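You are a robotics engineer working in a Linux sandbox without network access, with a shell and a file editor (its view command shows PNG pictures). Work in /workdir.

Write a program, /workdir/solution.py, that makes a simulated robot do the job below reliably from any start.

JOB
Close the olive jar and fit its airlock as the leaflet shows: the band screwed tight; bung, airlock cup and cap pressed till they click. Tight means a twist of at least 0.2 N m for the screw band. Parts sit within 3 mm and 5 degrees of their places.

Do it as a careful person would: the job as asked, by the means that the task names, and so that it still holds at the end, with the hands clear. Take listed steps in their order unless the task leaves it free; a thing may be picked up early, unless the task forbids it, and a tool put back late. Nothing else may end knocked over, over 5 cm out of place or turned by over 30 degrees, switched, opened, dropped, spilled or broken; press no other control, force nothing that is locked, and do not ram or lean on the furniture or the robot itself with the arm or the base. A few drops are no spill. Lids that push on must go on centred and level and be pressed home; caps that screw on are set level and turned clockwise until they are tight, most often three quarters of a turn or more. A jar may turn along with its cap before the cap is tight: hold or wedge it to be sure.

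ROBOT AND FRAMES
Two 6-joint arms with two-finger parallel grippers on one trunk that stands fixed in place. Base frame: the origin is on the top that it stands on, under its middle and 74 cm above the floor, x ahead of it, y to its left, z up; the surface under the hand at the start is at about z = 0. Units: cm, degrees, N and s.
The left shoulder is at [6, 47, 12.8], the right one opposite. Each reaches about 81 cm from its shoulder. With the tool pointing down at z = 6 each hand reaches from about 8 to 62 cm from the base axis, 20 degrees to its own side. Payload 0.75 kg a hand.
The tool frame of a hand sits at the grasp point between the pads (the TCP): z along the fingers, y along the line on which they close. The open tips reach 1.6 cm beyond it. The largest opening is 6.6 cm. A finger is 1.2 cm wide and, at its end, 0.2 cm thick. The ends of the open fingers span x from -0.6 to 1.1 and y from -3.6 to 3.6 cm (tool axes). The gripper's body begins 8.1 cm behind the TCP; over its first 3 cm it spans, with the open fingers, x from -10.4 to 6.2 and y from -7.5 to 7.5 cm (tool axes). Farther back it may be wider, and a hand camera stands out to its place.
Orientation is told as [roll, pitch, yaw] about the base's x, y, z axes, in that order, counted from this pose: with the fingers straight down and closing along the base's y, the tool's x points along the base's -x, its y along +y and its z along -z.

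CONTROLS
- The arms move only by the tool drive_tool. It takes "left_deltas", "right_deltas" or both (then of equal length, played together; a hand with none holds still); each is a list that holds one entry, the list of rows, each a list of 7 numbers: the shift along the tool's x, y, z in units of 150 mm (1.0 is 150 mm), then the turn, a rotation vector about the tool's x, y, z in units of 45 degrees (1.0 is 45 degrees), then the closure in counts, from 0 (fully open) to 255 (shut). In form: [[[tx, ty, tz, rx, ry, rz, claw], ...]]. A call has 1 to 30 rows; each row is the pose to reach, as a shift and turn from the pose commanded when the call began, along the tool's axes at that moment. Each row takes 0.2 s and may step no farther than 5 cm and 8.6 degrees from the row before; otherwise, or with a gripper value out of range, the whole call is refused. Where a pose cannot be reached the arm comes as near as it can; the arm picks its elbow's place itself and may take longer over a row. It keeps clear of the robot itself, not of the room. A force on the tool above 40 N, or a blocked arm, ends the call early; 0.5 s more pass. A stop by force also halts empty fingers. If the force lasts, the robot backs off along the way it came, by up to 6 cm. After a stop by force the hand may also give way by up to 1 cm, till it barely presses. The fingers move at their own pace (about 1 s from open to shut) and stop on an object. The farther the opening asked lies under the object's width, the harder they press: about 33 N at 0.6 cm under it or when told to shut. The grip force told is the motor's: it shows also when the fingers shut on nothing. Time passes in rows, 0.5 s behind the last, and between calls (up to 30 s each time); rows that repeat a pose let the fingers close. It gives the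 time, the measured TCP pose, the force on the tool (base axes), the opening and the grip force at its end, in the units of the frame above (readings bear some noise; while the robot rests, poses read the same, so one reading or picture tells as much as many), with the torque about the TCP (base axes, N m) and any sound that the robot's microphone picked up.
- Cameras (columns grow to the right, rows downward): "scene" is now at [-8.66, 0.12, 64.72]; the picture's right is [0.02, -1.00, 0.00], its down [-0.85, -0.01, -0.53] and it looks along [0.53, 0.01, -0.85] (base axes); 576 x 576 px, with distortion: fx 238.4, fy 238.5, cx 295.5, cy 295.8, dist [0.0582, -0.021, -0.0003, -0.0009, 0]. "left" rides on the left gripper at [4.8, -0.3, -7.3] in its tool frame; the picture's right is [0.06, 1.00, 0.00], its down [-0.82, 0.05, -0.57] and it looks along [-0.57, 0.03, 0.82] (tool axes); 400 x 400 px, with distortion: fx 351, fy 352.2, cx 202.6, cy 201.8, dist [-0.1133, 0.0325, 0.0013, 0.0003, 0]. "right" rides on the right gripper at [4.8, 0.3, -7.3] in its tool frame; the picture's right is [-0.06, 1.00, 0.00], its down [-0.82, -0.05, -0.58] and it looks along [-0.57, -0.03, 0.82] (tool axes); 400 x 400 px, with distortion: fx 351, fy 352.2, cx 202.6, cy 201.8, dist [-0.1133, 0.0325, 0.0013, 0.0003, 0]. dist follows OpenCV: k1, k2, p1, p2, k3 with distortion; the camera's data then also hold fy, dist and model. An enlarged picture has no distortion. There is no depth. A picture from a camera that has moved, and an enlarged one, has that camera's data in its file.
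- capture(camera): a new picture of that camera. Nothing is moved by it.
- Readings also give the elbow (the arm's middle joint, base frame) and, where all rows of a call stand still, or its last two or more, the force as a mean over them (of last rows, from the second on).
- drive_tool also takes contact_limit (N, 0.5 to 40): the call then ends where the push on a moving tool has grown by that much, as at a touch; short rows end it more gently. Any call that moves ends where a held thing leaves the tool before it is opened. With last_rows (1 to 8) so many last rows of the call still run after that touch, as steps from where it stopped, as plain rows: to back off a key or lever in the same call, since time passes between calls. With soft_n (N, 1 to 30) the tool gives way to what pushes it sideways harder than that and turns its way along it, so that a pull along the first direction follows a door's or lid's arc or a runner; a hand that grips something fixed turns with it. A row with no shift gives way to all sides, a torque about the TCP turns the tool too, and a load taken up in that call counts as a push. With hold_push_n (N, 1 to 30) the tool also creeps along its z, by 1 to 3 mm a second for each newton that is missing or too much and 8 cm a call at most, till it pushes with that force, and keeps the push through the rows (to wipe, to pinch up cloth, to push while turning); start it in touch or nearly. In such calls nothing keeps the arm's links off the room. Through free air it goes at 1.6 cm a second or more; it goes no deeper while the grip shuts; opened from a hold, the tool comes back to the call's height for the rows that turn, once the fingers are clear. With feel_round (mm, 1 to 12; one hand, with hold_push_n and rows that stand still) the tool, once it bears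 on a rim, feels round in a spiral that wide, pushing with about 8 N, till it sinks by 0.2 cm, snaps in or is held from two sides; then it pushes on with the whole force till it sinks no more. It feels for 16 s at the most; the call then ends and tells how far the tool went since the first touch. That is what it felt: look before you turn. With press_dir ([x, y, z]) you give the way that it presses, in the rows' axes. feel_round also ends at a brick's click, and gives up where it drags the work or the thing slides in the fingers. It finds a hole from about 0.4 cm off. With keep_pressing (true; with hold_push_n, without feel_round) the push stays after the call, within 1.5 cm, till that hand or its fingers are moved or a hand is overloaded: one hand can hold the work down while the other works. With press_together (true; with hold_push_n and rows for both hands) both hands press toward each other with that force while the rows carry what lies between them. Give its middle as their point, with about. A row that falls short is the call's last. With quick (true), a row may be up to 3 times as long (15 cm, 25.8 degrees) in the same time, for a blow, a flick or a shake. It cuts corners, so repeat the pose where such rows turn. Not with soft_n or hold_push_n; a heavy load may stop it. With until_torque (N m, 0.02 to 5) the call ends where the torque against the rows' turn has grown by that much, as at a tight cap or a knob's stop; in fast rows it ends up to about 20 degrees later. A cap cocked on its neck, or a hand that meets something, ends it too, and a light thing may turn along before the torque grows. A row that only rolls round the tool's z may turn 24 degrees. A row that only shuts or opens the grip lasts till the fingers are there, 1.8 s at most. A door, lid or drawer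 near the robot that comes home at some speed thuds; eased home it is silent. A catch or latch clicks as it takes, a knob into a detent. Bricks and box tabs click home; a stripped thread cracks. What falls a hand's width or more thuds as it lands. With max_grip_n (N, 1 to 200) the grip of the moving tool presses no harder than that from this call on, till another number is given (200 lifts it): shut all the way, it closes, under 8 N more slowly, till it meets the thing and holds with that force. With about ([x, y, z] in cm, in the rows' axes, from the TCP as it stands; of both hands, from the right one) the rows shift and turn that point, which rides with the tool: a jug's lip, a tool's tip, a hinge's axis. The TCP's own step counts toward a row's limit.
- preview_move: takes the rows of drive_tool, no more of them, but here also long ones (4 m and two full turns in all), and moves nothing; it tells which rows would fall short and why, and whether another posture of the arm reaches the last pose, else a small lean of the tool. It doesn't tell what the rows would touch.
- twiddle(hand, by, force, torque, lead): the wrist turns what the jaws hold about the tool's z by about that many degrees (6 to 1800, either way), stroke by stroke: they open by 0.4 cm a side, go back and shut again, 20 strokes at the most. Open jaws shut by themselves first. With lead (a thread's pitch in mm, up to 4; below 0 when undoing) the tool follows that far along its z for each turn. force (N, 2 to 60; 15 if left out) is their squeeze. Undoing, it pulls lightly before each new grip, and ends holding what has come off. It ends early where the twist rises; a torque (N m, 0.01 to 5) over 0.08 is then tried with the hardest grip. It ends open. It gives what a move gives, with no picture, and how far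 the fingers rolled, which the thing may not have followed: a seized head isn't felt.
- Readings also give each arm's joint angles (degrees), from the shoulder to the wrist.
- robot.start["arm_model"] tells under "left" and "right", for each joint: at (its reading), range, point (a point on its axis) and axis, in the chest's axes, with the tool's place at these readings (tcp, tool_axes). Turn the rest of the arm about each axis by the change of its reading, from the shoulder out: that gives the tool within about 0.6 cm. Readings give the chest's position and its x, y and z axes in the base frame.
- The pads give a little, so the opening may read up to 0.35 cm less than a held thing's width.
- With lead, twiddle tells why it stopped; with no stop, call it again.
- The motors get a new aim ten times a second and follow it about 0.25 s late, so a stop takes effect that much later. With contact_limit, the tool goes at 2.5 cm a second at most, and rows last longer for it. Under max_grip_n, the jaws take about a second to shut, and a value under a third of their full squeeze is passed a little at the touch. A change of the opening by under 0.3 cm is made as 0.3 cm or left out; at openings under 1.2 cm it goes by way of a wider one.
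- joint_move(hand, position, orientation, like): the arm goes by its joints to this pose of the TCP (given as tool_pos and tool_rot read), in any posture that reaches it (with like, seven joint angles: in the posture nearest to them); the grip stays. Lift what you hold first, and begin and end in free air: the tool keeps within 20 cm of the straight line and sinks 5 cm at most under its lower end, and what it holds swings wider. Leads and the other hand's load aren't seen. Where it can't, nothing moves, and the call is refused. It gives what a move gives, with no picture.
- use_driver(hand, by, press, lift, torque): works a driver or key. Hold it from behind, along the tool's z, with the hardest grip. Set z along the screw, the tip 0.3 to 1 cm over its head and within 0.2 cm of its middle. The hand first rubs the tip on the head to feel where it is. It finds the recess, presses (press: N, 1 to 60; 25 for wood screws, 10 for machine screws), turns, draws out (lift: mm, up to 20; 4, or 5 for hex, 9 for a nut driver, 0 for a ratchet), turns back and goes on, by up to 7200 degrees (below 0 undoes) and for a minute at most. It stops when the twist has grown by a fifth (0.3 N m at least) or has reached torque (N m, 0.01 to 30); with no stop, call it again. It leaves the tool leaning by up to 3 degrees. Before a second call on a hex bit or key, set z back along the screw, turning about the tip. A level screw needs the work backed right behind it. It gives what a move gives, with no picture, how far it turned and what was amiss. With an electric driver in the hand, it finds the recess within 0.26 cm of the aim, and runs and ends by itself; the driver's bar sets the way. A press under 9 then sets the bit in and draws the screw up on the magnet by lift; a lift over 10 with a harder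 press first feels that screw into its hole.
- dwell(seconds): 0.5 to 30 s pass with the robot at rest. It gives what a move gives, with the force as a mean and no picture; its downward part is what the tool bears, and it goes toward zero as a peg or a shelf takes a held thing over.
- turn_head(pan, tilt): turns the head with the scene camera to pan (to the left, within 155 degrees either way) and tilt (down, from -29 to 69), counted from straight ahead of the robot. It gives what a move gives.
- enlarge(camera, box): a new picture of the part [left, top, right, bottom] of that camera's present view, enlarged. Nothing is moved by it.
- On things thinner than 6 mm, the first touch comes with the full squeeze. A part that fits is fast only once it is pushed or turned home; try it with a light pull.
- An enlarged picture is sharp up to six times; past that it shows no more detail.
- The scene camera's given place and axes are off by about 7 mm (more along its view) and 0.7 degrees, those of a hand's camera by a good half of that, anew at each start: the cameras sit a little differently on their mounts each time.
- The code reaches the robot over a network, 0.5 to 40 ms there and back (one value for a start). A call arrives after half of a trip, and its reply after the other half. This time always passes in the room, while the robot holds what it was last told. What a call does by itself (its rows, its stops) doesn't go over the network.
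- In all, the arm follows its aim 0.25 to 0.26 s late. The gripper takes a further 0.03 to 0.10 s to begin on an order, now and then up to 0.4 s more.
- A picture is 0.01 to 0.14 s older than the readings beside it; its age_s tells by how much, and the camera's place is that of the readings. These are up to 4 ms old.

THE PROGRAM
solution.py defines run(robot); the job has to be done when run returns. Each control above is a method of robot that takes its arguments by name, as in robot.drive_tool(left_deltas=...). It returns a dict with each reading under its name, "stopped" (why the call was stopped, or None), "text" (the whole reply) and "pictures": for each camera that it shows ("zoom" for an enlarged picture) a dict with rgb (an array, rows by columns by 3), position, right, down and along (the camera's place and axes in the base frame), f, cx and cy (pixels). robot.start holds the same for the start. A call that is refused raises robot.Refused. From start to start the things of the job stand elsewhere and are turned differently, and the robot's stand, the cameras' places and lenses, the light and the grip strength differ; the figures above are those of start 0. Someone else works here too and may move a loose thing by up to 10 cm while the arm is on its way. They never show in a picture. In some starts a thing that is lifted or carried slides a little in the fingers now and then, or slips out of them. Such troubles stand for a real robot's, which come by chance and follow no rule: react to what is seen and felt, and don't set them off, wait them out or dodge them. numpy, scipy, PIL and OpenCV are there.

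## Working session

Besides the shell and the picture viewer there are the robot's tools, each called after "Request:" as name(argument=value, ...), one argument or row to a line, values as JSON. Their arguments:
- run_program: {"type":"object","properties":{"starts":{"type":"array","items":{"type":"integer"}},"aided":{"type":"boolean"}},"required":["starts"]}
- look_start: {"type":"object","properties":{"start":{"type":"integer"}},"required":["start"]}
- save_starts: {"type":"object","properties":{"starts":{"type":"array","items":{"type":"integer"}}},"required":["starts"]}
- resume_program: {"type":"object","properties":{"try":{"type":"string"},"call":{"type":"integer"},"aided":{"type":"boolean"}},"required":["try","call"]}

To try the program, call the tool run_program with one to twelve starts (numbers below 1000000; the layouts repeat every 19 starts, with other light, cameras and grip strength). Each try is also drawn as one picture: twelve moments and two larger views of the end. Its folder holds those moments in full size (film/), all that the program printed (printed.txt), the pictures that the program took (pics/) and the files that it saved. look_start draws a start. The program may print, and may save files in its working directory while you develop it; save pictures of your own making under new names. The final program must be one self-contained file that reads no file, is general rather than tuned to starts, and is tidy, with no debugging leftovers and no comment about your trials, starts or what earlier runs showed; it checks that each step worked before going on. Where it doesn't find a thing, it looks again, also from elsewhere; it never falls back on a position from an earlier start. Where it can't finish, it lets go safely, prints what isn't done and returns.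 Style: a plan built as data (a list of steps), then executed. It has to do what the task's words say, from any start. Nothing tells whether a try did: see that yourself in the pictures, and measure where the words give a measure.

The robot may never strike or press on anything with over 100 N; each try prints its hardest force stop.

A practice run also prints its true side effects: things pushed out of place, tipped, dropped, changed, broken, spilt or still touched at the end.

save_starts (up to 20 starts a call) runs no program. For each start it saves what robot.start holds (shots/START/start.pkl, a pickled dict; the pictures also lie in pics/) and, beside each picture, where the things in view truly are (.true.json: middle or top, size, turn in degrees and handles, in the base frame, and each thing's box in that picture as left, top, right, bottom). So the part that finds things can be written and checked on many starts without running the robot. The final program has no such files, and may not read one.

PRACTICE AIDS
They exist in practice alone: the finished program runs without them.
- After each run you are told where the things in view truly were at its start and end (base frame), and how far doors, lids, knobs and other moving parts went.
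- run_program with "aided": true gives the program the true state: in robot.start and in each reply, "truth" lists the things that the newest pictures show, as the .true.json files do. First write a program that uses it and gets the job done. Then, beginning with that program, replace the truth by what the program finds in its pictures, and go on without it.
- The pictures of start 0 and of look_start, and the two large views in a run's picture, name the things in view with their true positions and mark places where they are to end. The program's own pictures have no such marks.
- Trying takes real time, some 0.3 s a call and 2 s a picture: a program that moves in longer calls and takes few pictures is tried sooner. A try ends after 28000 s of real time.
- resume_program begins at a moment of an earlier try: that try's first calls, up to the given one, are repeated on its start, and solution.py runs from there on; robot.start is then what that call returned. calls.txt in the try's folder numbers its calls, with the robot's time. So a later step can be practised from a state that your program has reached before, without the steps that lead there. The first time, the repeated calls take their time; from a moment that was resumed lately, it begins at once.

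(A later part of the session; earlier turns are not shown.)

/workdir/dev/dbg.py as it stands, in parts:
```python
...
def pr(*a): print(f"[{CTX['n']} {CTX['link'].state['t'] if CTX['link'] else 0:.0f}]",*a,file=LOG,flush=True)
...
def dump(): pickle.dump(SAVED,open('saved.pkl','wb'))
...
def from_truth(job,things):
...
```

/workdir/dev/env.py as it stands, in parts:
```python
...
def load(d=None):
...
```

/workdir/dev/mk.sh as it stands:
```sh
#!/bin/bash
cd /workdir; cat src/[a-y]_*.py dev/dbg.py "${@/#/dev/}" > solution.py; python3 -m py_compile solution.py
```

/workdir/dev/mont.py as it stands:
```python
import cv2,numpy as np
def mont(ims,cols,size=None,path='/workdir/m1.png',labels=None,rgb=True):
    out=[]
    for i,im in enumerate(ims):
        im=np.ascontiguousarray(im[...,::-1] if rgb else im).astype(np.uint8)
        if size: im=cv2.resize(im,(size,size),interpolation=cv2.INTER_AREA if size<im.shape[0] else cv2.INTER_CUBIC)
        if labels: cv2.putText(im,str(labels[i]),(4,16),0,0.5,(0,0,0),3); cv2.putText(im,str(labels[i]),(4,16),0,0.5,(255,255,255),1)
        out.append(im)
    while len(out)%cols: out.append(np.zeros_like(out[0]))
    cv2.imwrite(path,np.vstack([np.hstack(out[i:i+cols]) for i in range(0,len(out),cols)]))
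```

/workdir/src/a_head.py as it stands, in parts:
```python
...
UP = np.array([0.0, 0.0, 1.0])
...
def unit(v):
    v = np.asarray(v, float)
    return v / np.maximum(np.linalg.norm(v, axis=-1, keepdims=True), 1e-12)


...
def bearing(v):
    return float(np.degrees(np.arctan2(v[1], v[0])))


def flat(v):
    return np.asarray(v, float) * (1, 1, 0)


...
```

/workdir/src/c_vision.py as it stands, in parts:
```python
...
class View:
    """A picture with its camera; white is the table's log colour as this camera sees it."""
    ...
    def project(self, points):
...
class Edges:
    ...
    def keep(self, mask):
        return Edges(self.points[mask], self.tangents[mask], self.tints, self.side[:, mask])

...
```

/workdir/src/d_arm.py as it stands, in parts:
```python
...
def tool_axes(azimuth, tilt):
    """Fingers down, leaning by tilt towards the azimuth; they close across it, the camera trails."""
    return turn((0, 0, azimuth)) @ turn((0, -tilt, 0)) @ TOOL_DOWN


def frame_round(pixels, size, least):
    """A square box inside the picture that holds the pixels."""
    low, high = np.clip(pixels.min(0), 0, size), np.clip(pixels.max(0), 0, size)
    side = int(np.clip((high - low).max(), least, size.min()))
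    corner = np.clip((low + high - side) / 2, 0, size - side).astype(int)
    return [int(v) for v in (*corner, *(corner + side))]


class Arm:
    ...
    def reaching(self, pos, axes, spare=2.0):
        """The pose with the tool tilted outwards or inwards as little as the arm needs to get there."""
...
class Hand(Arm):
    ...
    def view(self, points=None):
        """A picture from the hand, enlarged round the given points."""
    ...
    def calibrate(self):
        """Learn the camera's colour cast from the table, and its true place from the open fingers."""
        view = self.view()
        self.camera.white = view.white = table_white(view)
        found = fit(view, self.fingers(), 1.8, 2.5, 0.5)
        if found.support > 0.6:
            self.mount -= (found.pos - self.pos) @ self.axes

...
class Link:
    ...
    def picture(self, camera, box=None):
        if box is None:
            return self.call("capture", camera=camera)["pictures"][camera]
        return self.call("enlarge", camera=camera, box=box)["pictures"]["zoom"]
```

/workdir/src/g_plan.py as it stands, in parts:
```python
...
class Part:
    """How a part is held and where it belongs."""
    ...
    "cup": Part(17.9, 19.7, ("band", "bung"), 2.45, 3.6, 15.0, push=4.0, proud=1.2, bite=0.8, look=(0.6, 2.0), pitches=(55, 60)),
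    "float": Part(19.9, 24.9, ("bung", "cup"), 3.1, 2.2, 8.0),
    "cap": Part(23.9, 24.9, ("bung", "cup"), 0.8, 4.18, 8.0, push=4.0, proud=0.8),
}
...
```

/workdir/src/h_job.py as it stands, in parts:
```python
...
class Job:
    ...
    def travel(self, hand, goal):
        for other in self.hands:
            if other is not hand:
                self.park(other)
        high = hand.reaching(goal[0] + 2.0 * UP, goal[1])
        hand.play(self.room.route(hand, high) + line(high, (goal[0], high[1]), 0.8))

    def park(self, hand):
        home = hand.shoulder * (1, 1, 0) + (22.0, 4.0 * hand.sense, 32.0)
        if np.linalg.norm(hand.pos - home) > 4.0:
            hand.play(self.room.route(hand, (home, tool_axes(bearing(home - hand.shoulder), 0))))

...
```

```bash
cd /workdir && cut -c1-200 $(ls -d runs/* | tail -1)/log.txt | tail -n +19
```

```text
[30 436] align right cup
[33 444]    TRUE cup [-2.2 -5.3 26.1] tilt 4
[33 444]   fit#9 cup moved [-0.08  0.04 -0.02] turn [-0.23  0.08 -0.01] at [ 23.51 -12.52  22.97] sup 0.85 fill 0.99 
[33 444]   fit#10 band+bung moved [-0.42  0.88  0.28] turn [-0.67 -1.21  0.  ] at [25.95 -7.62  0.28] sup 0.68 fill 0.93 rel [-1.96 -5.17  0.01]
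[36 449]    TRUE cup [-1.  -1.8 23.7] tilt 1
[36 449]   fit#11 cup moved [ 0.03 -0.03 -0.01] turn [-0.04  0.02 -0.  ] at [24.42 -9.08 20.57] sup 0.88 fill 0.99 
[36 449]   fit#12 band+bung moved [-0.05  0.16 -0.07] turn [-0.01 -0.01  0.  ] at [25.36 -7.17  0.23] sup 0.80 fill 0.96 rel [-0.94 -1.92  0.  ]
[38 452]    TRUE cup [-0.9 -1.6 23.7] tilt 2
[38 452]   fit#13 cup moved [-0.02 -0.01  0.  ] turn [-0.03  0.05  0.  ] at [24.45 -8.93 20.55] sup 0.86 fill 0.99 
[38 452]   fit#14 band+bung moved [ 0.04 -0.06  0.01] turn [-0.01 -0.01  0.  ] at [25.4  -7.23  0.24] sup 0.77 fill 0.96 rel [-0.95 -1.7   0.  ]
[39 454] depth 2.53 miss [0.03 0.02 2.53]
[40 457] went [-0.15  0.05 -2.44] short 0.09
[40 457]  p [25.15 -7.5  21.2 ] F [-1.3, 2.2, 11.2] [-1.95, -2.12, 2.41] M [-0.07, -0.11, -0.04] w 3.5 13.2
[42 458]    TRUE cup [ 0.1  0.1 21.5] tilt 3
[42 458]   fit#15 cup moved [0.1  0.06 0.04] turn [-3.28  2.62 -0.02] at [25.19 -7.27 18.31] sup 0.78 fill 0.93 
[42 458] PROUD [-0.21 -0.04  0.17] [-3.15  2.09  0.  ]
[42 458] let_go right  1.5
[47 465]    TRUE cup [ 0.   0.  21.5] tilt 0
[47 465]   fit#16 cup moved [ 1.19 -0.19 -0.17] turn [-0.05  0.04  0.  ] at [26.58 -7.41 17.97] sup 0.94 fill 0.88 
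[53 473]   fit#17 cup moved [ 0.01 -0.12 -0.  ] turn [-0.04 -0.06  0.  ] at [26.6  -7.53 17.97] sup 0.95 fill 0.83 
[53 473] CHECK cup [ 0.01 -0.13 -0.  ] [-0.04 -0.06  0.  ]
[55 477] TEXT heard: snap
[55 477] pressed 6 p [26.37 -7.89 26.56] F [3.0, 4.5, 18.3] [-3.49, -8.55, -6.89] M [-0.31, -0.03, -0.01] w 3.19 0.4
[55 477] went [-0.03  0.02 -1.41]
[58 480]    TRUE cup [ 0.   0.  21.4] tilt 0
[58 480]   fit#18 cup moved [-0.01 -0.11 -0.24] turn [-0.3   0.09  0.  ] at [26.58 -7.53 17.74] sup 0.97 fill 0.80 
[58 480] CHECK cup [-0.02 -0.13 -0.24] [-0.3   0.09  0.  ]
[58 480] fetch float
[58 480] take right float
[60 486]   fit#19 float moved [ 0.36  0.3  -0.01] turn [ 0.8  -0.83  0.  ] at [ 26.58 -33.87  -0.01] sup 0.97 fill 0.98 
[62 489]   fit#20 float moved [-0.    0.11  0.09] turn [0.35 0.33 0.  ] at [ 26.44 -33.88  -0.01] sup 0.98 fill 0.97 
[66 494]   fit#21 float moved [0.14 0.12 0.18] turn [ 0.69 -0.62 -0.01] at [ 26.01 -34.16   4.09] sup 0.95 fill 0.98 
[66 494] load [0.62 0.04 4.22] [-0.24 -0.01 -0.97] lean [4.98 0.43 0.  ] w 2.13
[66 494] align right float
[68 498]    TRUE float [-0.6 -2.7 31.3] tilt 0
[68 498]   fit#22 float moved [-0.01 -0.   -0.04] turn [ 0.09  0.3  -0.  ] at [ 25.92 -10.3   29.44] sup 0.97 fill 0.96 
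[68 498]   fit#23 bung+cup moved [-0.12 -0.37 -0.3 ] turn [-1.05 -0.14  0.  ] at [26.52 -8.16 -0.22] sup 0.93 fill 0.81 rel [-0.52 -2.69  0.01]
[71 503]    TRUE float [ 0.   0.  28.2] tilt 1
[71 503]   fit#24 float moved [-0.    0.03  0.04] turn [-0.11 -0.08 -0.  ] at [26.47 -7.51 26.36] sup 0.96 fill 0.96 
[71 503]   fit#25 bung+cup moved [0.07 0.02 0.01] turn [-0.01 -0.01  0.  ] at [26.52 -7.52 -0.16] sup 0.97 fill 0.73 rel [-0.04  0.    0.  ]
[72 505] depth 5.70 miss [-0.01  0.04  5.7 ]
[73 508] went [ 0.07  0.23 -3.83] short 1.87
[73 508]  p [26.49 -7.7  25.85] F [2.9, 4.5, 11.6] [0.34, 0.21, 4.27] M [-0.25, 0.27, 0.04] w 2.1 8.4
[75 509]    TRUE float [ 0.1  0.3 23.4] tilt 1
[75 509]   fit#26 float moved [-0.02 -0.06 -0.01] turn [-0.03  0.03 -0.  ] at [26.54 -7.37 21.61] sup 0.64 fill 0.73 
[75 509] PROUD [0.03 0.14 1.87] [-0.57  0.29  0.  ]
[75 509] let_go right  0.4
[80 515]    TRUE float [ 0.1  0.2 22.1] tilt 0
[80 515]   fit#27 float moved [0.06 0.18 0.33] turn [-0.43 -0.06  0.  ] at [26.57 -7.35 20.08] sup 0.62 fill 0.71 
[80 515] CHECK float [0.06 0.16 0.33] [-0.43 -0.06  0.  ]
[82 518]    TRUE lid [ 0.   0.  17.2] tilt 0
[82 518]   fit#28 float moved [-0.05  0.24  0.33] turn [ 0.52  0.29 -0.  ] at [26.45 -7.26 20.07] sup 0.78 fill 0.81 
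[82 518] CHECK float [-0.06  0.25  0.33] [ 0.52  0.29 -0.  ]
[82 518] fetch cap
[82 518] take right cap
[84 523]    TRUE band [ 0.   0.  16.2] tilt 0 yaw 62.0
[84 523]   fit#29 cap moved [-0.28  0.13 -0.23] turn [-0.32 -0.35  0.  ] at [ 18.52 -21.37  -0.23] sup 0.95 fill 0.90 
[86 526]    TRUE bung [ 0.   0.  18.4] tilt 0
[86 526]   fit#30 cap moved [0.19 0.32 0.02] turn [-0.01  0.46 -0.  ] at [ 18.66 -21.01  -0.19] sup 0.96 fill 0.90 
[88 528]   fit#31 cap moved [ 0.03 -0.06 -0.01] turn [ 0.05  0.08 -0.  ] at [ 18.72 -21.07  -0.2 ] sup 0.96 fill 0.90 
[92 533]   fit#32 cap moved [-0.11  0.    0.24] turn [ 2.16  0.64 -0.05] at [ 18.23 -21.58   3.96] sup 0.99 fill 0.75 
[92 533] load [0.1  0.06 1.89] [-0.22  0.   -0.98] lean [ 5.58 -0.71  0.  ] w 4.09
[92 533] align right cap
[94 537]    TRUE cap [-0.5 -2.9 30.3] tilt 1
[94 537]   fit#33 cap moved [ 0.01 -0.   -0.04] turn [-0.04  0.09 -0.  ] at [ 26.   -10.52  29.54] sup 1.00 fill 0.94 
[94 537]   fit#34 bung+cup moved [-0.07 -0.08  0.15] turn [ 0.34  0.05 -0.  ] at [26.43 -7.47 -0.01] sup 0.98 fill 0.88 rel [-0.45 -2.87  0.  ]
[97 542]    TRUE cap [ 0.   0.  27.3] tilt 0
[97 542]   fit#35 cap moved [-0.  0. -0.] turn [ 0.1   0.04 -0.  ] at [26.5  -7.63 26.58] sup 0.98 fill 0.95 
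[97 542]   fit#36 bung+cup moved [ 0.04  0.09 -0.13] turn [-0.01 -0.01  0.  ] at [26.5  -7.57 -0.16] sup 0.86 fill 0.62 rel [ 0.01 -0.06  0.  ]
[98 544] depth 1.69 miss [-0.   -0.04  1.69]
[99 546] went [-0.01  0.11 -1.89] short -0.2
[99 546]  p [26.45 -7.83 25.45] F [2.1, 4.2, 13.7] [-0.19, -0.53, 2.59] M [-0.18, 0.08, -0.01] w 4.12 8.8
[101 547]    TRUE cap [ 0.   0.  24.7] tilt 0
[101 547]   fit#37 cap moved [-0.02 -0.05  0.47] turn [ 0.28 -0.5   0.  ] at [26.47 -7.54 23.99] sup 1.00 fill 0.94 
[101 547] PROUD [-0.02  0.02  0.25] [-0.02 -0.38  0.  ]
[101 547] let_go right  1.0
[107 555]   fit#38 cap moved [-0.05  0.03  0.21] turn [-0.03 -0.45  0.  ] at [26.45 -7.54 23.95] sup 0.97 fill 0.95 
[107 555] CHECK cap [-0.05  0.03  0.21] [-0.03 -0.45  0.  ]
[109 559] pressed 6 p [26.41 -7.91 26.79] F [3.2, 2.6, 17.9] [-3.53, -8.48, -5.8] M [0.09, -0.02, 0.05] w 2.49 0.0
[109 559] went [ 0.01  0.   -1.08]
[113 566] TEXT heard: snap
[113 566] pressed 10 p [26.33 -7.86 26.75] F [5.8, 7.0, 27.0] [-3.53, -8.48, -5.8] M [-0.27, 0.04, 0.02] w 2.49 0.7
[113 566] went [-0.03  0.04 -1.29]
[116 569]    TRUE cap [ 0.   0.  24.6] tilt 0
[116 569]   fit#39 cap moved [0.01 0.   0.1 ] turn [-1.09 -0.01  0.  ] at [26.51 -7.58 23.84] sup 0.93 fill 0.95 
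[116 569] CHECK cap [ 0.01 -0.01  0.1 ] [-1.09 -0.01  0.  ]
[118 572]   fit#40 cap moved [-0.51  0.15  0.49] turn [-0.36 -1.27  0.  ] at [25.99 -7.42 24.23] sup 1.00 fill 0.96 
[118 572] CHECK cap [-0.5   0.14  0.49] [-0.36 -1.27  0.  ]
```

```bash
cd /workdir; python3 - <<'E'
p='src/g_plan.py'; s=open(p).read()
s=s.replace('"float": Part(19.9,','"float": Part(20.35,').replace('"cap": Part(23.9,','"cap": Part(23.98,')
open(p,'w').write(s)
E
cat > dev/e10.py <<'E'
def overlook(hand,target):
    way=flat(target-hand.shoulder); d=np.linalg.norm(way); radial=np.clip(d-2,22,42)
    tilt=np.degrees(np.arctan2(d-radial+5,35))-23
    return hand.reaching(flat(hand.shoulder)+radial*unit(way)+30*UP,tool_axes(bearing(way),tilt))
def run(robot):
    job=Job(robot)
    try:
        for h in job.hands: job.park(h)
        v=View(job.link.picture('scene')); keep('scene',v)
        for y in (22,-22):
            box=frame_round(v.project(np.array([[24,y,0.]])),v.size,200); keep('tile',View(job.link.picture('scene',box)))
        from_truth(job,robot.start['truth']); J=job.room.things['jar'].pos
        t=J+unit(flat(J-v.eye))*14; h=min(job.hands,key=lambda h:np.linalg.norm(h.shoulder-t))
        h.calibrate(); job.travel(h,overlook(h,t)); keep('hand',h.view())
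    except Exception: pr(traceback.format_exc())
    finally: dump()
E
dev/mk.sh e10.py
```

```text
(no output)
```

Request:
run_program(
  starts=[0,1,2,3,4,5,6,7,8,9,10,11],
  aided=true,
)

```text
start 0: the program ran to its end; ended at 10 s after 8 calls; force stops 0; side effects: none; picture: runs/021_start0/film.png
truly, at the start (base frame, cm): olive jar middle [35.8, -1.9, 8.3], turned -153.0 degrees; stoneware weight middle [14.0, -5.2, 1.3], turned -83.0 degrees; rubber seal middle [15.7, 34.1, 0.4], turned 129.0 degrees; lid with a hole middle [29.0, 13.6, 1.1], turned -144.0 degrees; airlock float middle [21.8, 1.8, 1.7], turned -37.0 degrees; screw band middle [36.6, 23.0, 0.9], turned -67.0 degrees; rubber bung middle [25.8, -24.7, 1.3], turned -91.0 degrees; airlock cup middle [19.2, -13.6, 1.8], turned -100.0 degrees; airlock cap middle [26.1, -31.3, 0.6], turned 84.0 degrees; airlock holder middle [30.5, -16.0, 1.1], turned -90.0 degrees; leaflet middle [55.2, 33.4, 13.3], turned -97.0 degrees
truly, at the end (base frame, cm): olive jar middle [35.8, -1.9, 8.3], turned -153.0 degrees; stoneware weight middle [14.0, -5.2, 1.3], turned -83.0 degrees; rubber seal middle [15.7, 34.1, 0.4], turned 129.0 degrees; lid with a hole middle [29.0, 13.6, 1.1], turned -144.0 degrees; airlock float middle [21.8, 1.8, 1.7], turned -37.0 degrees; screw band middle [36.6, 23.0, 0.9], turned -67.0 degrees; rubber bung middle [25.8, -24.7, 1.3], turned -91.0 degrees; airlock cup middle [19.2, -13.6, 1.8], turned -100.0 degrees; airlock cap middle [26.1, -31.3, 0.6], turned 84.0 degrees; airlock holder middle [30.5, -16.0, 1.1], turned -90.0 degrees; leaflet middle [55.2, 33.4, 13.3], turned -97.0 degrees

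start 1: the program ran to its end; ended at 10 s after 8 calls; force stops 0; side effects: none; picture: runs/021_start1/film.png
truly, at the start (base frame, cm): olive jar middle [28.0, 5.3, 8.3], turned -153.0 degrees; stoneware weight middle [41.1, 17.2, 1.3], turned -14.0 degrees; rubber seal middle [14.6, 14.8, 0.4], turned 10.0 degrees; lid with a hole middle [20.1, 35.6, 1.1], turned -76.0 degrees; airlock float middle [31.3, -20.0, 1.7], turned 24.0 degrees; screw band middle [35.9, 27.4, 0.9], turned -48.0 degrees; rubber bung middle [16.6, -4.5, 1.3], turned 22.0 degrees; airlock cup middle [42.1, -32.5, 1.8], turned -155.0 degrees; airlock cap middle [40.7, 1.5, 0.6], turned 9.0 degrees; airlock holder middle [35.5, -11.0, 1.1], turned -90.0 degrees; leaflet middle [56.6, 26.9, 13.3], turned -90.0 degrees
truly, at the end (base frame, cm): olive jar middle [28.0, 5.3, 8.3], turned -153.0 degrees; stoneware weight middle [41.1, 17.2, 1.3], turned -14.0 degrees; rubber seal middle [14.6, 14.8, 0.4], turned 10.0 degrees; lid with a hole middle [20.1, 35.6, 1.1], turned -76.0 degrees; airlock float middle [31.3, -20.0, 1.7], turned 24.0 degrees; screw band middle [35.9, 27.4, 0.9], turned -48.0 degrees; rubber bung middle [16.6, -4.5, 1.3], turned 22.0 degrees; airlock cup middle [42.1, -32.5, 1.8], turned -155.0 degrees; airlock cap middle [40.7, 1.5, 0.6], turned 9.0 degrees; leaflet middle [56.6, 26.9, 13.3], turned -90.0 degrees; airlock holder middle [35.5, -11.0, 1.1], turned -90.0 degrees

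start 2: the program ran to its end; ended at 11 s after 8 calls; force stops 0; side effects: none; picture: runs/021_start2/film.png
truly, at the start (base frame, cm): olive jar middle [28.8, -4.4, 8.3], turned -92.0 degrees; stoneware weight middle [10.5, 6.9, 1.3], turned 84.0 degrees; rubber seal middle [19.1, 23.4, 0.4], turned -59.0 degrees; lid with a hole middle [43.6, 2.6, 1.1], turned 43.0 degrees; airlock float middle [29.1, -16.4, 1.7], turned -14.0 degrees; screw band middle [32.6, 16.7, 0.9], turned 0.0 degrees; rubber bung middle [46.8, -14.0, 1.3], turned 47.0 degrees; airlock cup middle [21.3, 5.3, 1.8], turned -85.0 degrees; airlock cap middle [17.5, -9.9, 0.6], turned 17.0 degrees; airlock holder middle [35.5, -21.0, 1.1], turned -90.0 degrees; leaflet middle [61.9, 25.5, 13.3], turned -89.0 degrees
truly, at the end (base frame, cm): olive jar middle [28.8, -4.4, 8.3], turned -92.0 degrees; stoneware weight middle [10.5, 6.9, 1.3], turned 84.0 degrees; rubber seal middle [19.1, 23.4, 0.4], turned -59.0 degrees; lid with a hole middle [43.6, 2.6, 1.1], turned 43.0 degrees; airlock float middle [29.1, -16.4, 1.7], turned -14.0 degrees; screw band middle [32.6, 16.7, 0.9], turned 0.0 degrees; rubber bung middle [46.8, -14.0, 1.3], turned 47.0 degrees; airlock cup middle [21.3, 5.3, 1.8], turned -85.0 degrees; airlock cap middle [17.5, -9.9, 0.6], turned 17.0 degrees; airlock holder middle [35.5, -21.0, 1.1], turned -90.0 degrees; leaflet middle [61.9, 25.5, 13.3], turned -89.0 degrees

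start 3: the program ran to its end; ended at 11 s after 8 calls; force stops 0; side effects: none; picture: runs/021_start3/film.png
truly, at the start (base frame, cm): olive jar middle [30.0, 2.2, 8.3], turned 95.0 degrees; stoneware weight middle [27.4, 18.5, 1.3], turned -40.0 degrees; rubber seal middle [18.6, 24.5, 0.4], turned 110.0 degrees; lid with a hole middle [10.9, 8.9, 1.1], turned 177.0 degrees; airlock float middle [17.8, 3.7, 1.7], turned -43.0 degrees; screw band middle [22.5, 35.8, 0.9], turned -10.0 degrees; rubber bung middle [23.0, -27.5, 1.3], turned 99.0 degrees; airlock cup middle [7.6, -15.1, 1.8], turned 94.0 degrees; airlock cap middle [23.4, -20.8, 0.6], turned -115.0 degrees; airlock holder middle [20.5, -11.0, 1.1], turned -90.0 degrees; leaflet middle [47.2, 36.7, 13.3], turned -103.0 degrees
truly, at the end (base frame, cm): olive jar middle [30.0, 2.2, 8.3], turned 95.0 degrees; stoneware weight middle [27.4, 18.5, 1.3], turned -40.0 degrees; rubber seal middle [18.6, 24.5, 0.4], turned 110.0 degrees; lid with a hole middle [10.9, 8.9, 1.1], turned 177.0 degrees; airlock float middle [17.8, 3.7, 1.7], turned -43.0 degrees; screw band middle [22.5, 35.8, 0.9], turned -10.0 degrees; rubber bung middle [23.0, -27.5, 1.3], turned 99.0 degrees; airlock cup middle [7.6, -15.1, 1.8], turned 94.0 degrees; airlock cap middle [23.4, -20.8, 0.6], turned -115.0 degrees; leaflet middle [47.2, 36.7, 13.3], turned -103.0 degrees; airlock holder middle [20.5, -11.0, 1.1], turned -90.0 degrees

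start 4: the program ran to its end; ended at 11 s after 8 calls; force stops 0; side effects: none; picture: runs/021_start4/film.png
truly, at the start (base frame, cm): olive jar middle [24.5, 10.4, 8.3], turned 9.0 degrees; stoneware weight middle [24.0, 27.7, 1.3], turned 175.0 degrees; rubber seal middle [9.1, 25.2, 0.4], turned -80.0 degrees; lid with a hole middle [38.2, 8.8, 1.1], turned 15.0 degrees; airlock float middle [13.2, -20.2, 1.7], turned -71.0 degrees; screw band middle [28.1, 36.6, 0.9], turned 87.0 degrees; rubber bung middle [15.6, -10.1, 1.3], turned 3.0 degrees; airlock cup middle [35.4, -18.6, 1.8], turned -22.0 degrees; airlock cap middle [23.2, -32.5, 0.6], turned 102.0 degrees; airlock holder middle [30.5, -6.0, 1.1], turned -90.0 degrees; leaflet middle [56.2, 28.3, 13.3], turned -91.0 degrees
truly, at the end (base frame, cm): olive jar middle [24.5, 10.4, 8.3], turned 9.0 degrees; stoneware weight middle [24.0, 27.7, 1.3], turned 175.0 degrees; rubber seal middle [9.1, 25.2, 0.4], turned -80.0 degrees; lid with a hole middle [38.2, 8.8, 1.1], turned 15.0 degrees; airlock float middle [13.2, -20.2, 1.7], turned -71.0 degrees; screw band middle [28.1, 36.6, 0.9], turned 87.0 degrees; rubber bung middle [15.6, -10.1, 1.3], turned 3.0 degrees; airlock cup middle [35.4, -18.6, 1.8], turned -22.0 degrees; airlock cap middle [23.2, -32.5, 0.6], turned 102.0 degrees; leaflet middle [56.2, 28.3, 13.3], turned -91.0 degrees; airlock holder middle [30.5, -6.0, 1.1], turned -90.0 degrees

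start 5: the program ran to its end; ended at 10 s after 8 calls; force stops 0; side effects: none; picture: runs/021_start5/film.png
truly, at the start (base frame, cm): olive jar middle [16.9, 6.6, 8.3], turned -31.0 degrees; stoneware weight middle [40.6, 13.2, 1.3], turned 30.0 degrees; rubber seal middle [20.3, 27.2, 0.4], turned 82.0 degrees; lid with a hole middle [43.3, -3.9, 1.1], turned -56.0 degrees; airlock float middle [22.7, -12.2, 1.7], turned -126.0 degrees; screw band middle [39.2, 32.7, 0.9], turned 96.0 degrees; rubber bung middle [25.5, -5.7, 1.3], turned 70.0 degrees; airlock cup middle [3.8, -15.4, 1.8], turned 140.0 degrees; airlock cap middle [43.4, -22.5, 0.6], turned 39.0 degrees; airlock holder middle [30.5, -16.0, 1.1], turned -90.0 degrees; leaflet middle [61.4, 16.5, 13.3], turned -82.0 degrees
truly, at the end (base frame, cm): olive jar middle [16.9, 6.6, 8.3], turned -31.0 degrees; stoneware weight middle [40.6, 13.2, 1.3], turned 30.0 degrees; rubber seal middle [20.3, 27.2, 0.4], turned 82.0 degrees; lid with a hole middle [43.3, -3.9, 1.1], turned -56.0 degrees; airlock float middle [22.7, -12.2, 1.7], turned -126.0 degrees; screw band middle [39.2, 32.7, 0.9], turned 96.0 degrees; rubber bung middle [25.5, -5.7, 1.3], turned 70.0 degrees; airlock cup middle [3.8, -15.4, 1.8], turned 140.0 degrees; airlock cap middle [43.4, -22.5, 0.6], turned 39.0 degrees; leaflet middle [61.4, 16.5, 13.3], turned -82.0 degrees; airlock holder middle [30.5, -16.0, 1.1], turned -90.0 degrees

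start 6: the program ran to its end; ended at 11 s after 8 calls; force stops 0; side effects: none; picture: runs/021_start6/film.png
truly, at the start (base frame, cm): olive jar middle [23.5, 3.2, 8.3], turned -113.0 degrees; stoneware weight middle [42.1, 39.9, 1.3], turned -113.0 degrees; rubber seal middle [11.4, 26.7, 0.4], turned -106.0 degrees; lid with a hole middle [32.7, 18.8, 1.1], turned 166.0 degrees; airlock float middle [41.5, -31.8, 1.7], turned -125.0 degrees; screw band middle [32.8, 35.4, 0.9], turned 73.0 degrees; rubber bung middle [11.9, 10.2, 1.3], turned -87.0 degrees; airlock cup middle [43.9, -12.3, 1.8], turned -148.0 degrees; airlock cap middle [38.1, -1.0, 0.6], turned -75.0 degrees; airlock holder middle [35.5, -11.0, 1.1], turned -90.0 degrees; leaflet middle [63.8, 22.2, 13.3], turned -81.0 degrees
truly, at the end (base frame, cm): olive jar middle [23.5, 3.2, 8.3], turned -113.0 degrees; stoneware weight middle [42.1, 39.9, 1.3], turned -113.0 degrees; rubber seal middle [11.4, 26.7, 0.4], turned -106.0 degrees; lid with a hole middle [32.7, 18.8, 1.1], turned 166.0 degrees; airlock float middle [41.5, -31.8, 1.7], turned -125.0 degrees; screw band middle [32.8, 35.4, 0.9], turned 73.0 degrees; rubber bung middle [11.9, 10.2, 1.3], turned -87.0 degrees; airlock cup middle [43.9, -12.3, 1.8], turned -148.0 degrees; airlock cap middle [38.1, -1.0, 0.6], turned -75.0 degrees; airlock holder middle [35.5, -11.0, 1.1], turned -90.0 degrees; leaflet middle [63.8, 22.2, 13.3], turned -81.0 degrees

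start 7: the program ran to its end; ended at 11 s after 8 calls; force stops 0; side effects: none; picture: runs/021_start7/film.png
truly, at the start (base frame, cm): olive jar middle [40.8, 3.8, 8.3], turned -9.0 degrees; stoneware weight middle [11.8, 16.8, 1.3], turned -127.0 degrees; rubber seal middle [29.3, 24.9, 0.4], turned 34.0 degrees; lid with a hole middle [33.9, 16.0, 1.1], turned 100.0 degrees; airlock float middle [39.1, -27.2, 1.7], turned 174.0 degrees; screw band middle [43.1, 31.6, 0.9], turned -55.0 degrees; rubber bung middle [25.8, -26.7, 1.3], turned 147.0 degrees; airlock cup middle [13.2, -20.2, 1.8], turned 118.0 degrees; airlock cap middle [14.7, -2.7, 0.6], turned -83.0 degrees; airlock holder middle [35.5, -11.0, 1.1], turned -90.0 degrees; leaflet middle [62.9, 25.3, 13.3], turned -98.0 degrees
truly, at the end (base frame, cm): olive jar middle [40.8, 3.8, 8.3], turned -9.0 degrees; stoneware weight middle [11.8, 16.8, 1.3], turned -127.0 degrees; rubber seal middle [29.3, 24.9, 0.4], turned 34.0 degrees; lid with a hole middle [33.9, 16.0, 1.1], turned 100.0 degrees; airlock float middle [39.1, -27.2, 1.7], turned 174.0 degrees; screw band middle [43.1, 31.6, 0.9], turned -55.0 degrees; rubber bung middle [25.8, -26.7, 1.3], turned 147.0 degrees; airlock cup middle [13.2, -20.2, 1.8], turned 118.0 degrees; airlock cap middle [14.7, -2.7, 0.6], turned -83.0 degrees; leaflet middle [62.9, 25.3, 13.3], turned -98.0 degrees; airlock holder middle [35.5, -11.0, 1.1], turned -90.0 degrees

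start 8: the program ran to its end; ended at 8 s after 8 calls; force stops 0; side effects: none; picture: runs/021_start8/film.png
truly, at the start (base frame, cm): olive jar middle [27.6, -8.0, 8.3], turned -98.0 degrees; stoneware weight middle [12.9, 2.6, 1.3], turned 97.0 degrees; rubber seal middle [38.6, 0.1, 0.4], turned -93.0 degrees; lid with a hole middle [14.3, 29.9, 1.1], turned -12.0 degrees; airlock float middle [26.2, -34.2, 1.7], turned 27.0 degrees; screw band middle [38.4, 15.5, 0.9], turned 5.0 degrees; rubber bung middle [37.5, -32.8, 1.3], turned 27.0 degrees; airlock cup middle [45.3, -8.3, 1.8], turned 167.0 degrees; airlock cap middle [18.8, -21.5, 0.6], turned -34.0 degrees; airlock holder middle [35.5, -21.0, 1.1], turned -90.0 degrees
truly, at the end (base frame, cm): olive jar middle [27.6, -8.0, 8.3], turned -98.0 degrees; stoneware weight middle [12.9, 2.6, 1.3], turned 97.0 degrees; rubber seal middle [38.6, 0.1, 0.4], turned -93.0 degrees; lid with a hole middle [14.3, 29.9, 1.1], turned -12.0 degrees; airlock float middle [26.2, -34.2, 1.7], turned 27.0 degrees; screw band middle [38.4, 15.5, 0.9], turned 5.0 degrees; rubber bung middle [37.5, -32.8, 1.3], turned 27.0 degrees; airlock cup middle [45.3, -8.3, 1.8], turned 167.0 degrees; airlock cap middle [18.8, -21.5, 0.6], turned -34.0 degrees; airlock holder middle [35.5, -21.0, 1.1], turned -90.0 degrees

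start 9: the program ran to its end; ended at 8 s after 8 calls; force stops 0; side effects: none; picture: runs/021_start9/film.png
truly, at the start (base frame, cm): olive jar middle [30.5, 10.1, 8.3], turned 67.0 degrees; stoneware weight middle [7.1, 28.3, 1.3], turned -146.0 degrees; rubber seal middle [37.9, 44.1, 0.4], turned 174.0 degrees; lid with a hole middle [36.5, 34.3, 1.1], turned -101.0 degrees; airlock float middle [41.1, 2.3, 1.7], turned 166.0 degrees; screw band middle [21.4, 31.7, 0.9], turned -154.0 degrees; rubber bung middle [37.7, 21.2, 1.3], turned -176.0 degrees; airlock cup middle [19.3, -6.1, 1.8], turned 166.0 degrees; airlock cap middle [30.0, -27.2, 0.6], turned -10.0 degrees; leaflet middle [59.9, 38.5, 13.3], turned -97.0 degrees; airlock holder middle [30.5, -6.0, 1.1], turned -90.0 degrees
truly, at the end (base frame, cm): olive jar middle [30.5, 10.1, 8.3], turned 67.0 degrees; stoneware weight middle [7.1, 28.3, 1.3], turned -146.0 degrees; rubber seal middle [37.9, 44.1, 0.4], turned 174.0 degrees; lid with a hole middle [36.5, 34.3, 1.1], turned -101.0 degrees; airlock float middle [41.1, 2.3, 1.7], turned 166.0 degrees; screw band middle [21.4, 31.7, 0.9], turned -154.0 degrees; rubber bung middle [37.7, 21.2, 1.3], turned -176.0 degrees; airlock cup middle [19.3, -6.1, 1.8], turned 166.0 degrees; airlock cap middle [30.0, -27.2, 0.6], turned -10.0 degrees; leaflet middle [59.9, 38.5, 13.3], turned -97.0 degrees; airlock holder middle [30.5, -6.0, 1.1], turned -90.0 degrees

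start 10: the program ran to its end; ended at 8 s after 8 calls; force stops 0; side effects: none; picture: runs/021_start10/film.png
truly, at the start (base frame, cm): olive jar middle [19.6, -4.5, 8.3], turned -38.0 degrees; stoneware weight middle [31.6, 6.3, 1.3], turned 93.0 degrees; rubber seal middle [37.8, -15.9, 0.4], turned 16.0 degrees; lid with a hole middle [7.3, -18.0, 1.1], turned 111.0 degrees; airlock float middle [32.7, -35.2, 1.7], turned 36.0 degrees; screw band middle [20.4, 24.1, 0.9], turned -84.0 degrees; rubber bung middle [13.8, -28.1, 1.3], turned -131.0 degrees; airlock cup middle [1.8, -32.0, 1.8], turned -53.0 degrees; airlock cap middle [24.1, -30.6, 0.6], turned 20.0 degrees; airlock holder middle [25.5, -21.0, 1.1], turned -90.0 degrees; leaflet middle [53.0, 23.1, 13.3], turned -83.0 degrees
truly, at the end (base frame, cm): olive jar middle [19.6, -4.5, 8.3], turned -38.0 degrees; stoneware weight middle [31.6, 6.3, 1.3], turned 93.0 degrees; rubber seal middle [37.8, -15.9, 0.4], turned 16.0 degrees; lid with a hole middle [7.3, -18.0, 1.1], turned 111.0 degrees; airlock float middle [32.7, -35.2, 1.7], turned 36.0 degrees; screw band middle [20.4, 24.1, 0.9], turned -84.0 degrees; rubber bung middle [13.8, -28.1, 1.3], turned -131.0 degrees; airlock cup middle [1.8, -32.0, 1.8], turned -53.0 degrees; airlock cap middle [24.1, -30.6, 0.6], turned 20.0 degrees; airlock holder middle [25.5, -21.0, 1.1], turned -90.0 degrees; leaflet middle [53.0, 23.1, 13.3], turned -83.0 degrees

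start 11: the program ran to its end; ended at 8 s after 8 calls; force stops 0; side effects: none; picture: runs/021_start11/film.png
truly, at the start (base frame, cm): olive jar middle [27.9, -6.1, 8.3], turned -101.0 degrees; stoneware weight middle [14.6, -19.1, 1.3], turned -106.0 degrees; rubber seal middle [27.0, 30.2, 0.4], turned -1.0 degrees; lid with a hole middle [39.1, 15.8, 1.1], turned 92.0 degrees; airlock float middle [7.2, -20.1, 1.7], turned 162.0 degrees; screw band middle [40.0, -2.3, 0.9], turned -165.0 degrees; rubber bung middle [53.2, -34.3, 1.3], turned 44.0 degrees; airlock cup middle [48.6, -15.4, 1.8], turned -63.0 degrees; airlock cap middle [22.1, -27.8, 0.6], turned -99.0 degrees; airlock holder middle [35.5, -21.0, 1.1], turned -90.0 degrees
truly, at the end (base frame, cm): olive jar middle [27.9, -6.1, 8.3], turned -101.0 degrees; stoneware weight middle [14.6, -19.1, 1.3], turned -106.0 degrees; rubber seal middle [27.0, 30.2, 0.4], turned -1.0 degrees; lid with a hole middle [39.1, 15.8, 1.1], turned 92.0 degrees; airlock float middle [7.2, -20.1, 1.7], turned 162.0 degrees; screw band middle [40.0, -2.3, 0.9], turned -165.0 degrees; rubber bung middle [53.2, -34.3, 1.3], turned 44.0 degrees; airlock cup middle [48.6, -15.4, 1.8], turned -63.0 degrees; airlock cap middle [22.1, -27.8, 0.6], turned -99.0 degrees; airlock holder middle [35.5, -21.0, 1.1], turned -90.0 degrees
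```

```bash
cd /workdir/dev && cat ../runs/021_*/log.txt | grep -v "fit#\|TRUE" | head; python3 - <<'E'
from env import *
ims=[]
for s in (1,6,11):
    S=load(f'/workdir/runs/021_start{s}')
    ims+=[x['view'].rgb for x in S if x['tag'] in('tile','hand')]
print([i.shape for i in ims])
mont(ims,3,533)
E
```

```text
[(576, 576, 3), (576, 576, 3), (400, 400, 3), (576, 576, 3), (576, 576, 3), (400, 400, 3), (576, 576, 3), (576, 576, 3), (400, 400, 3)]
```

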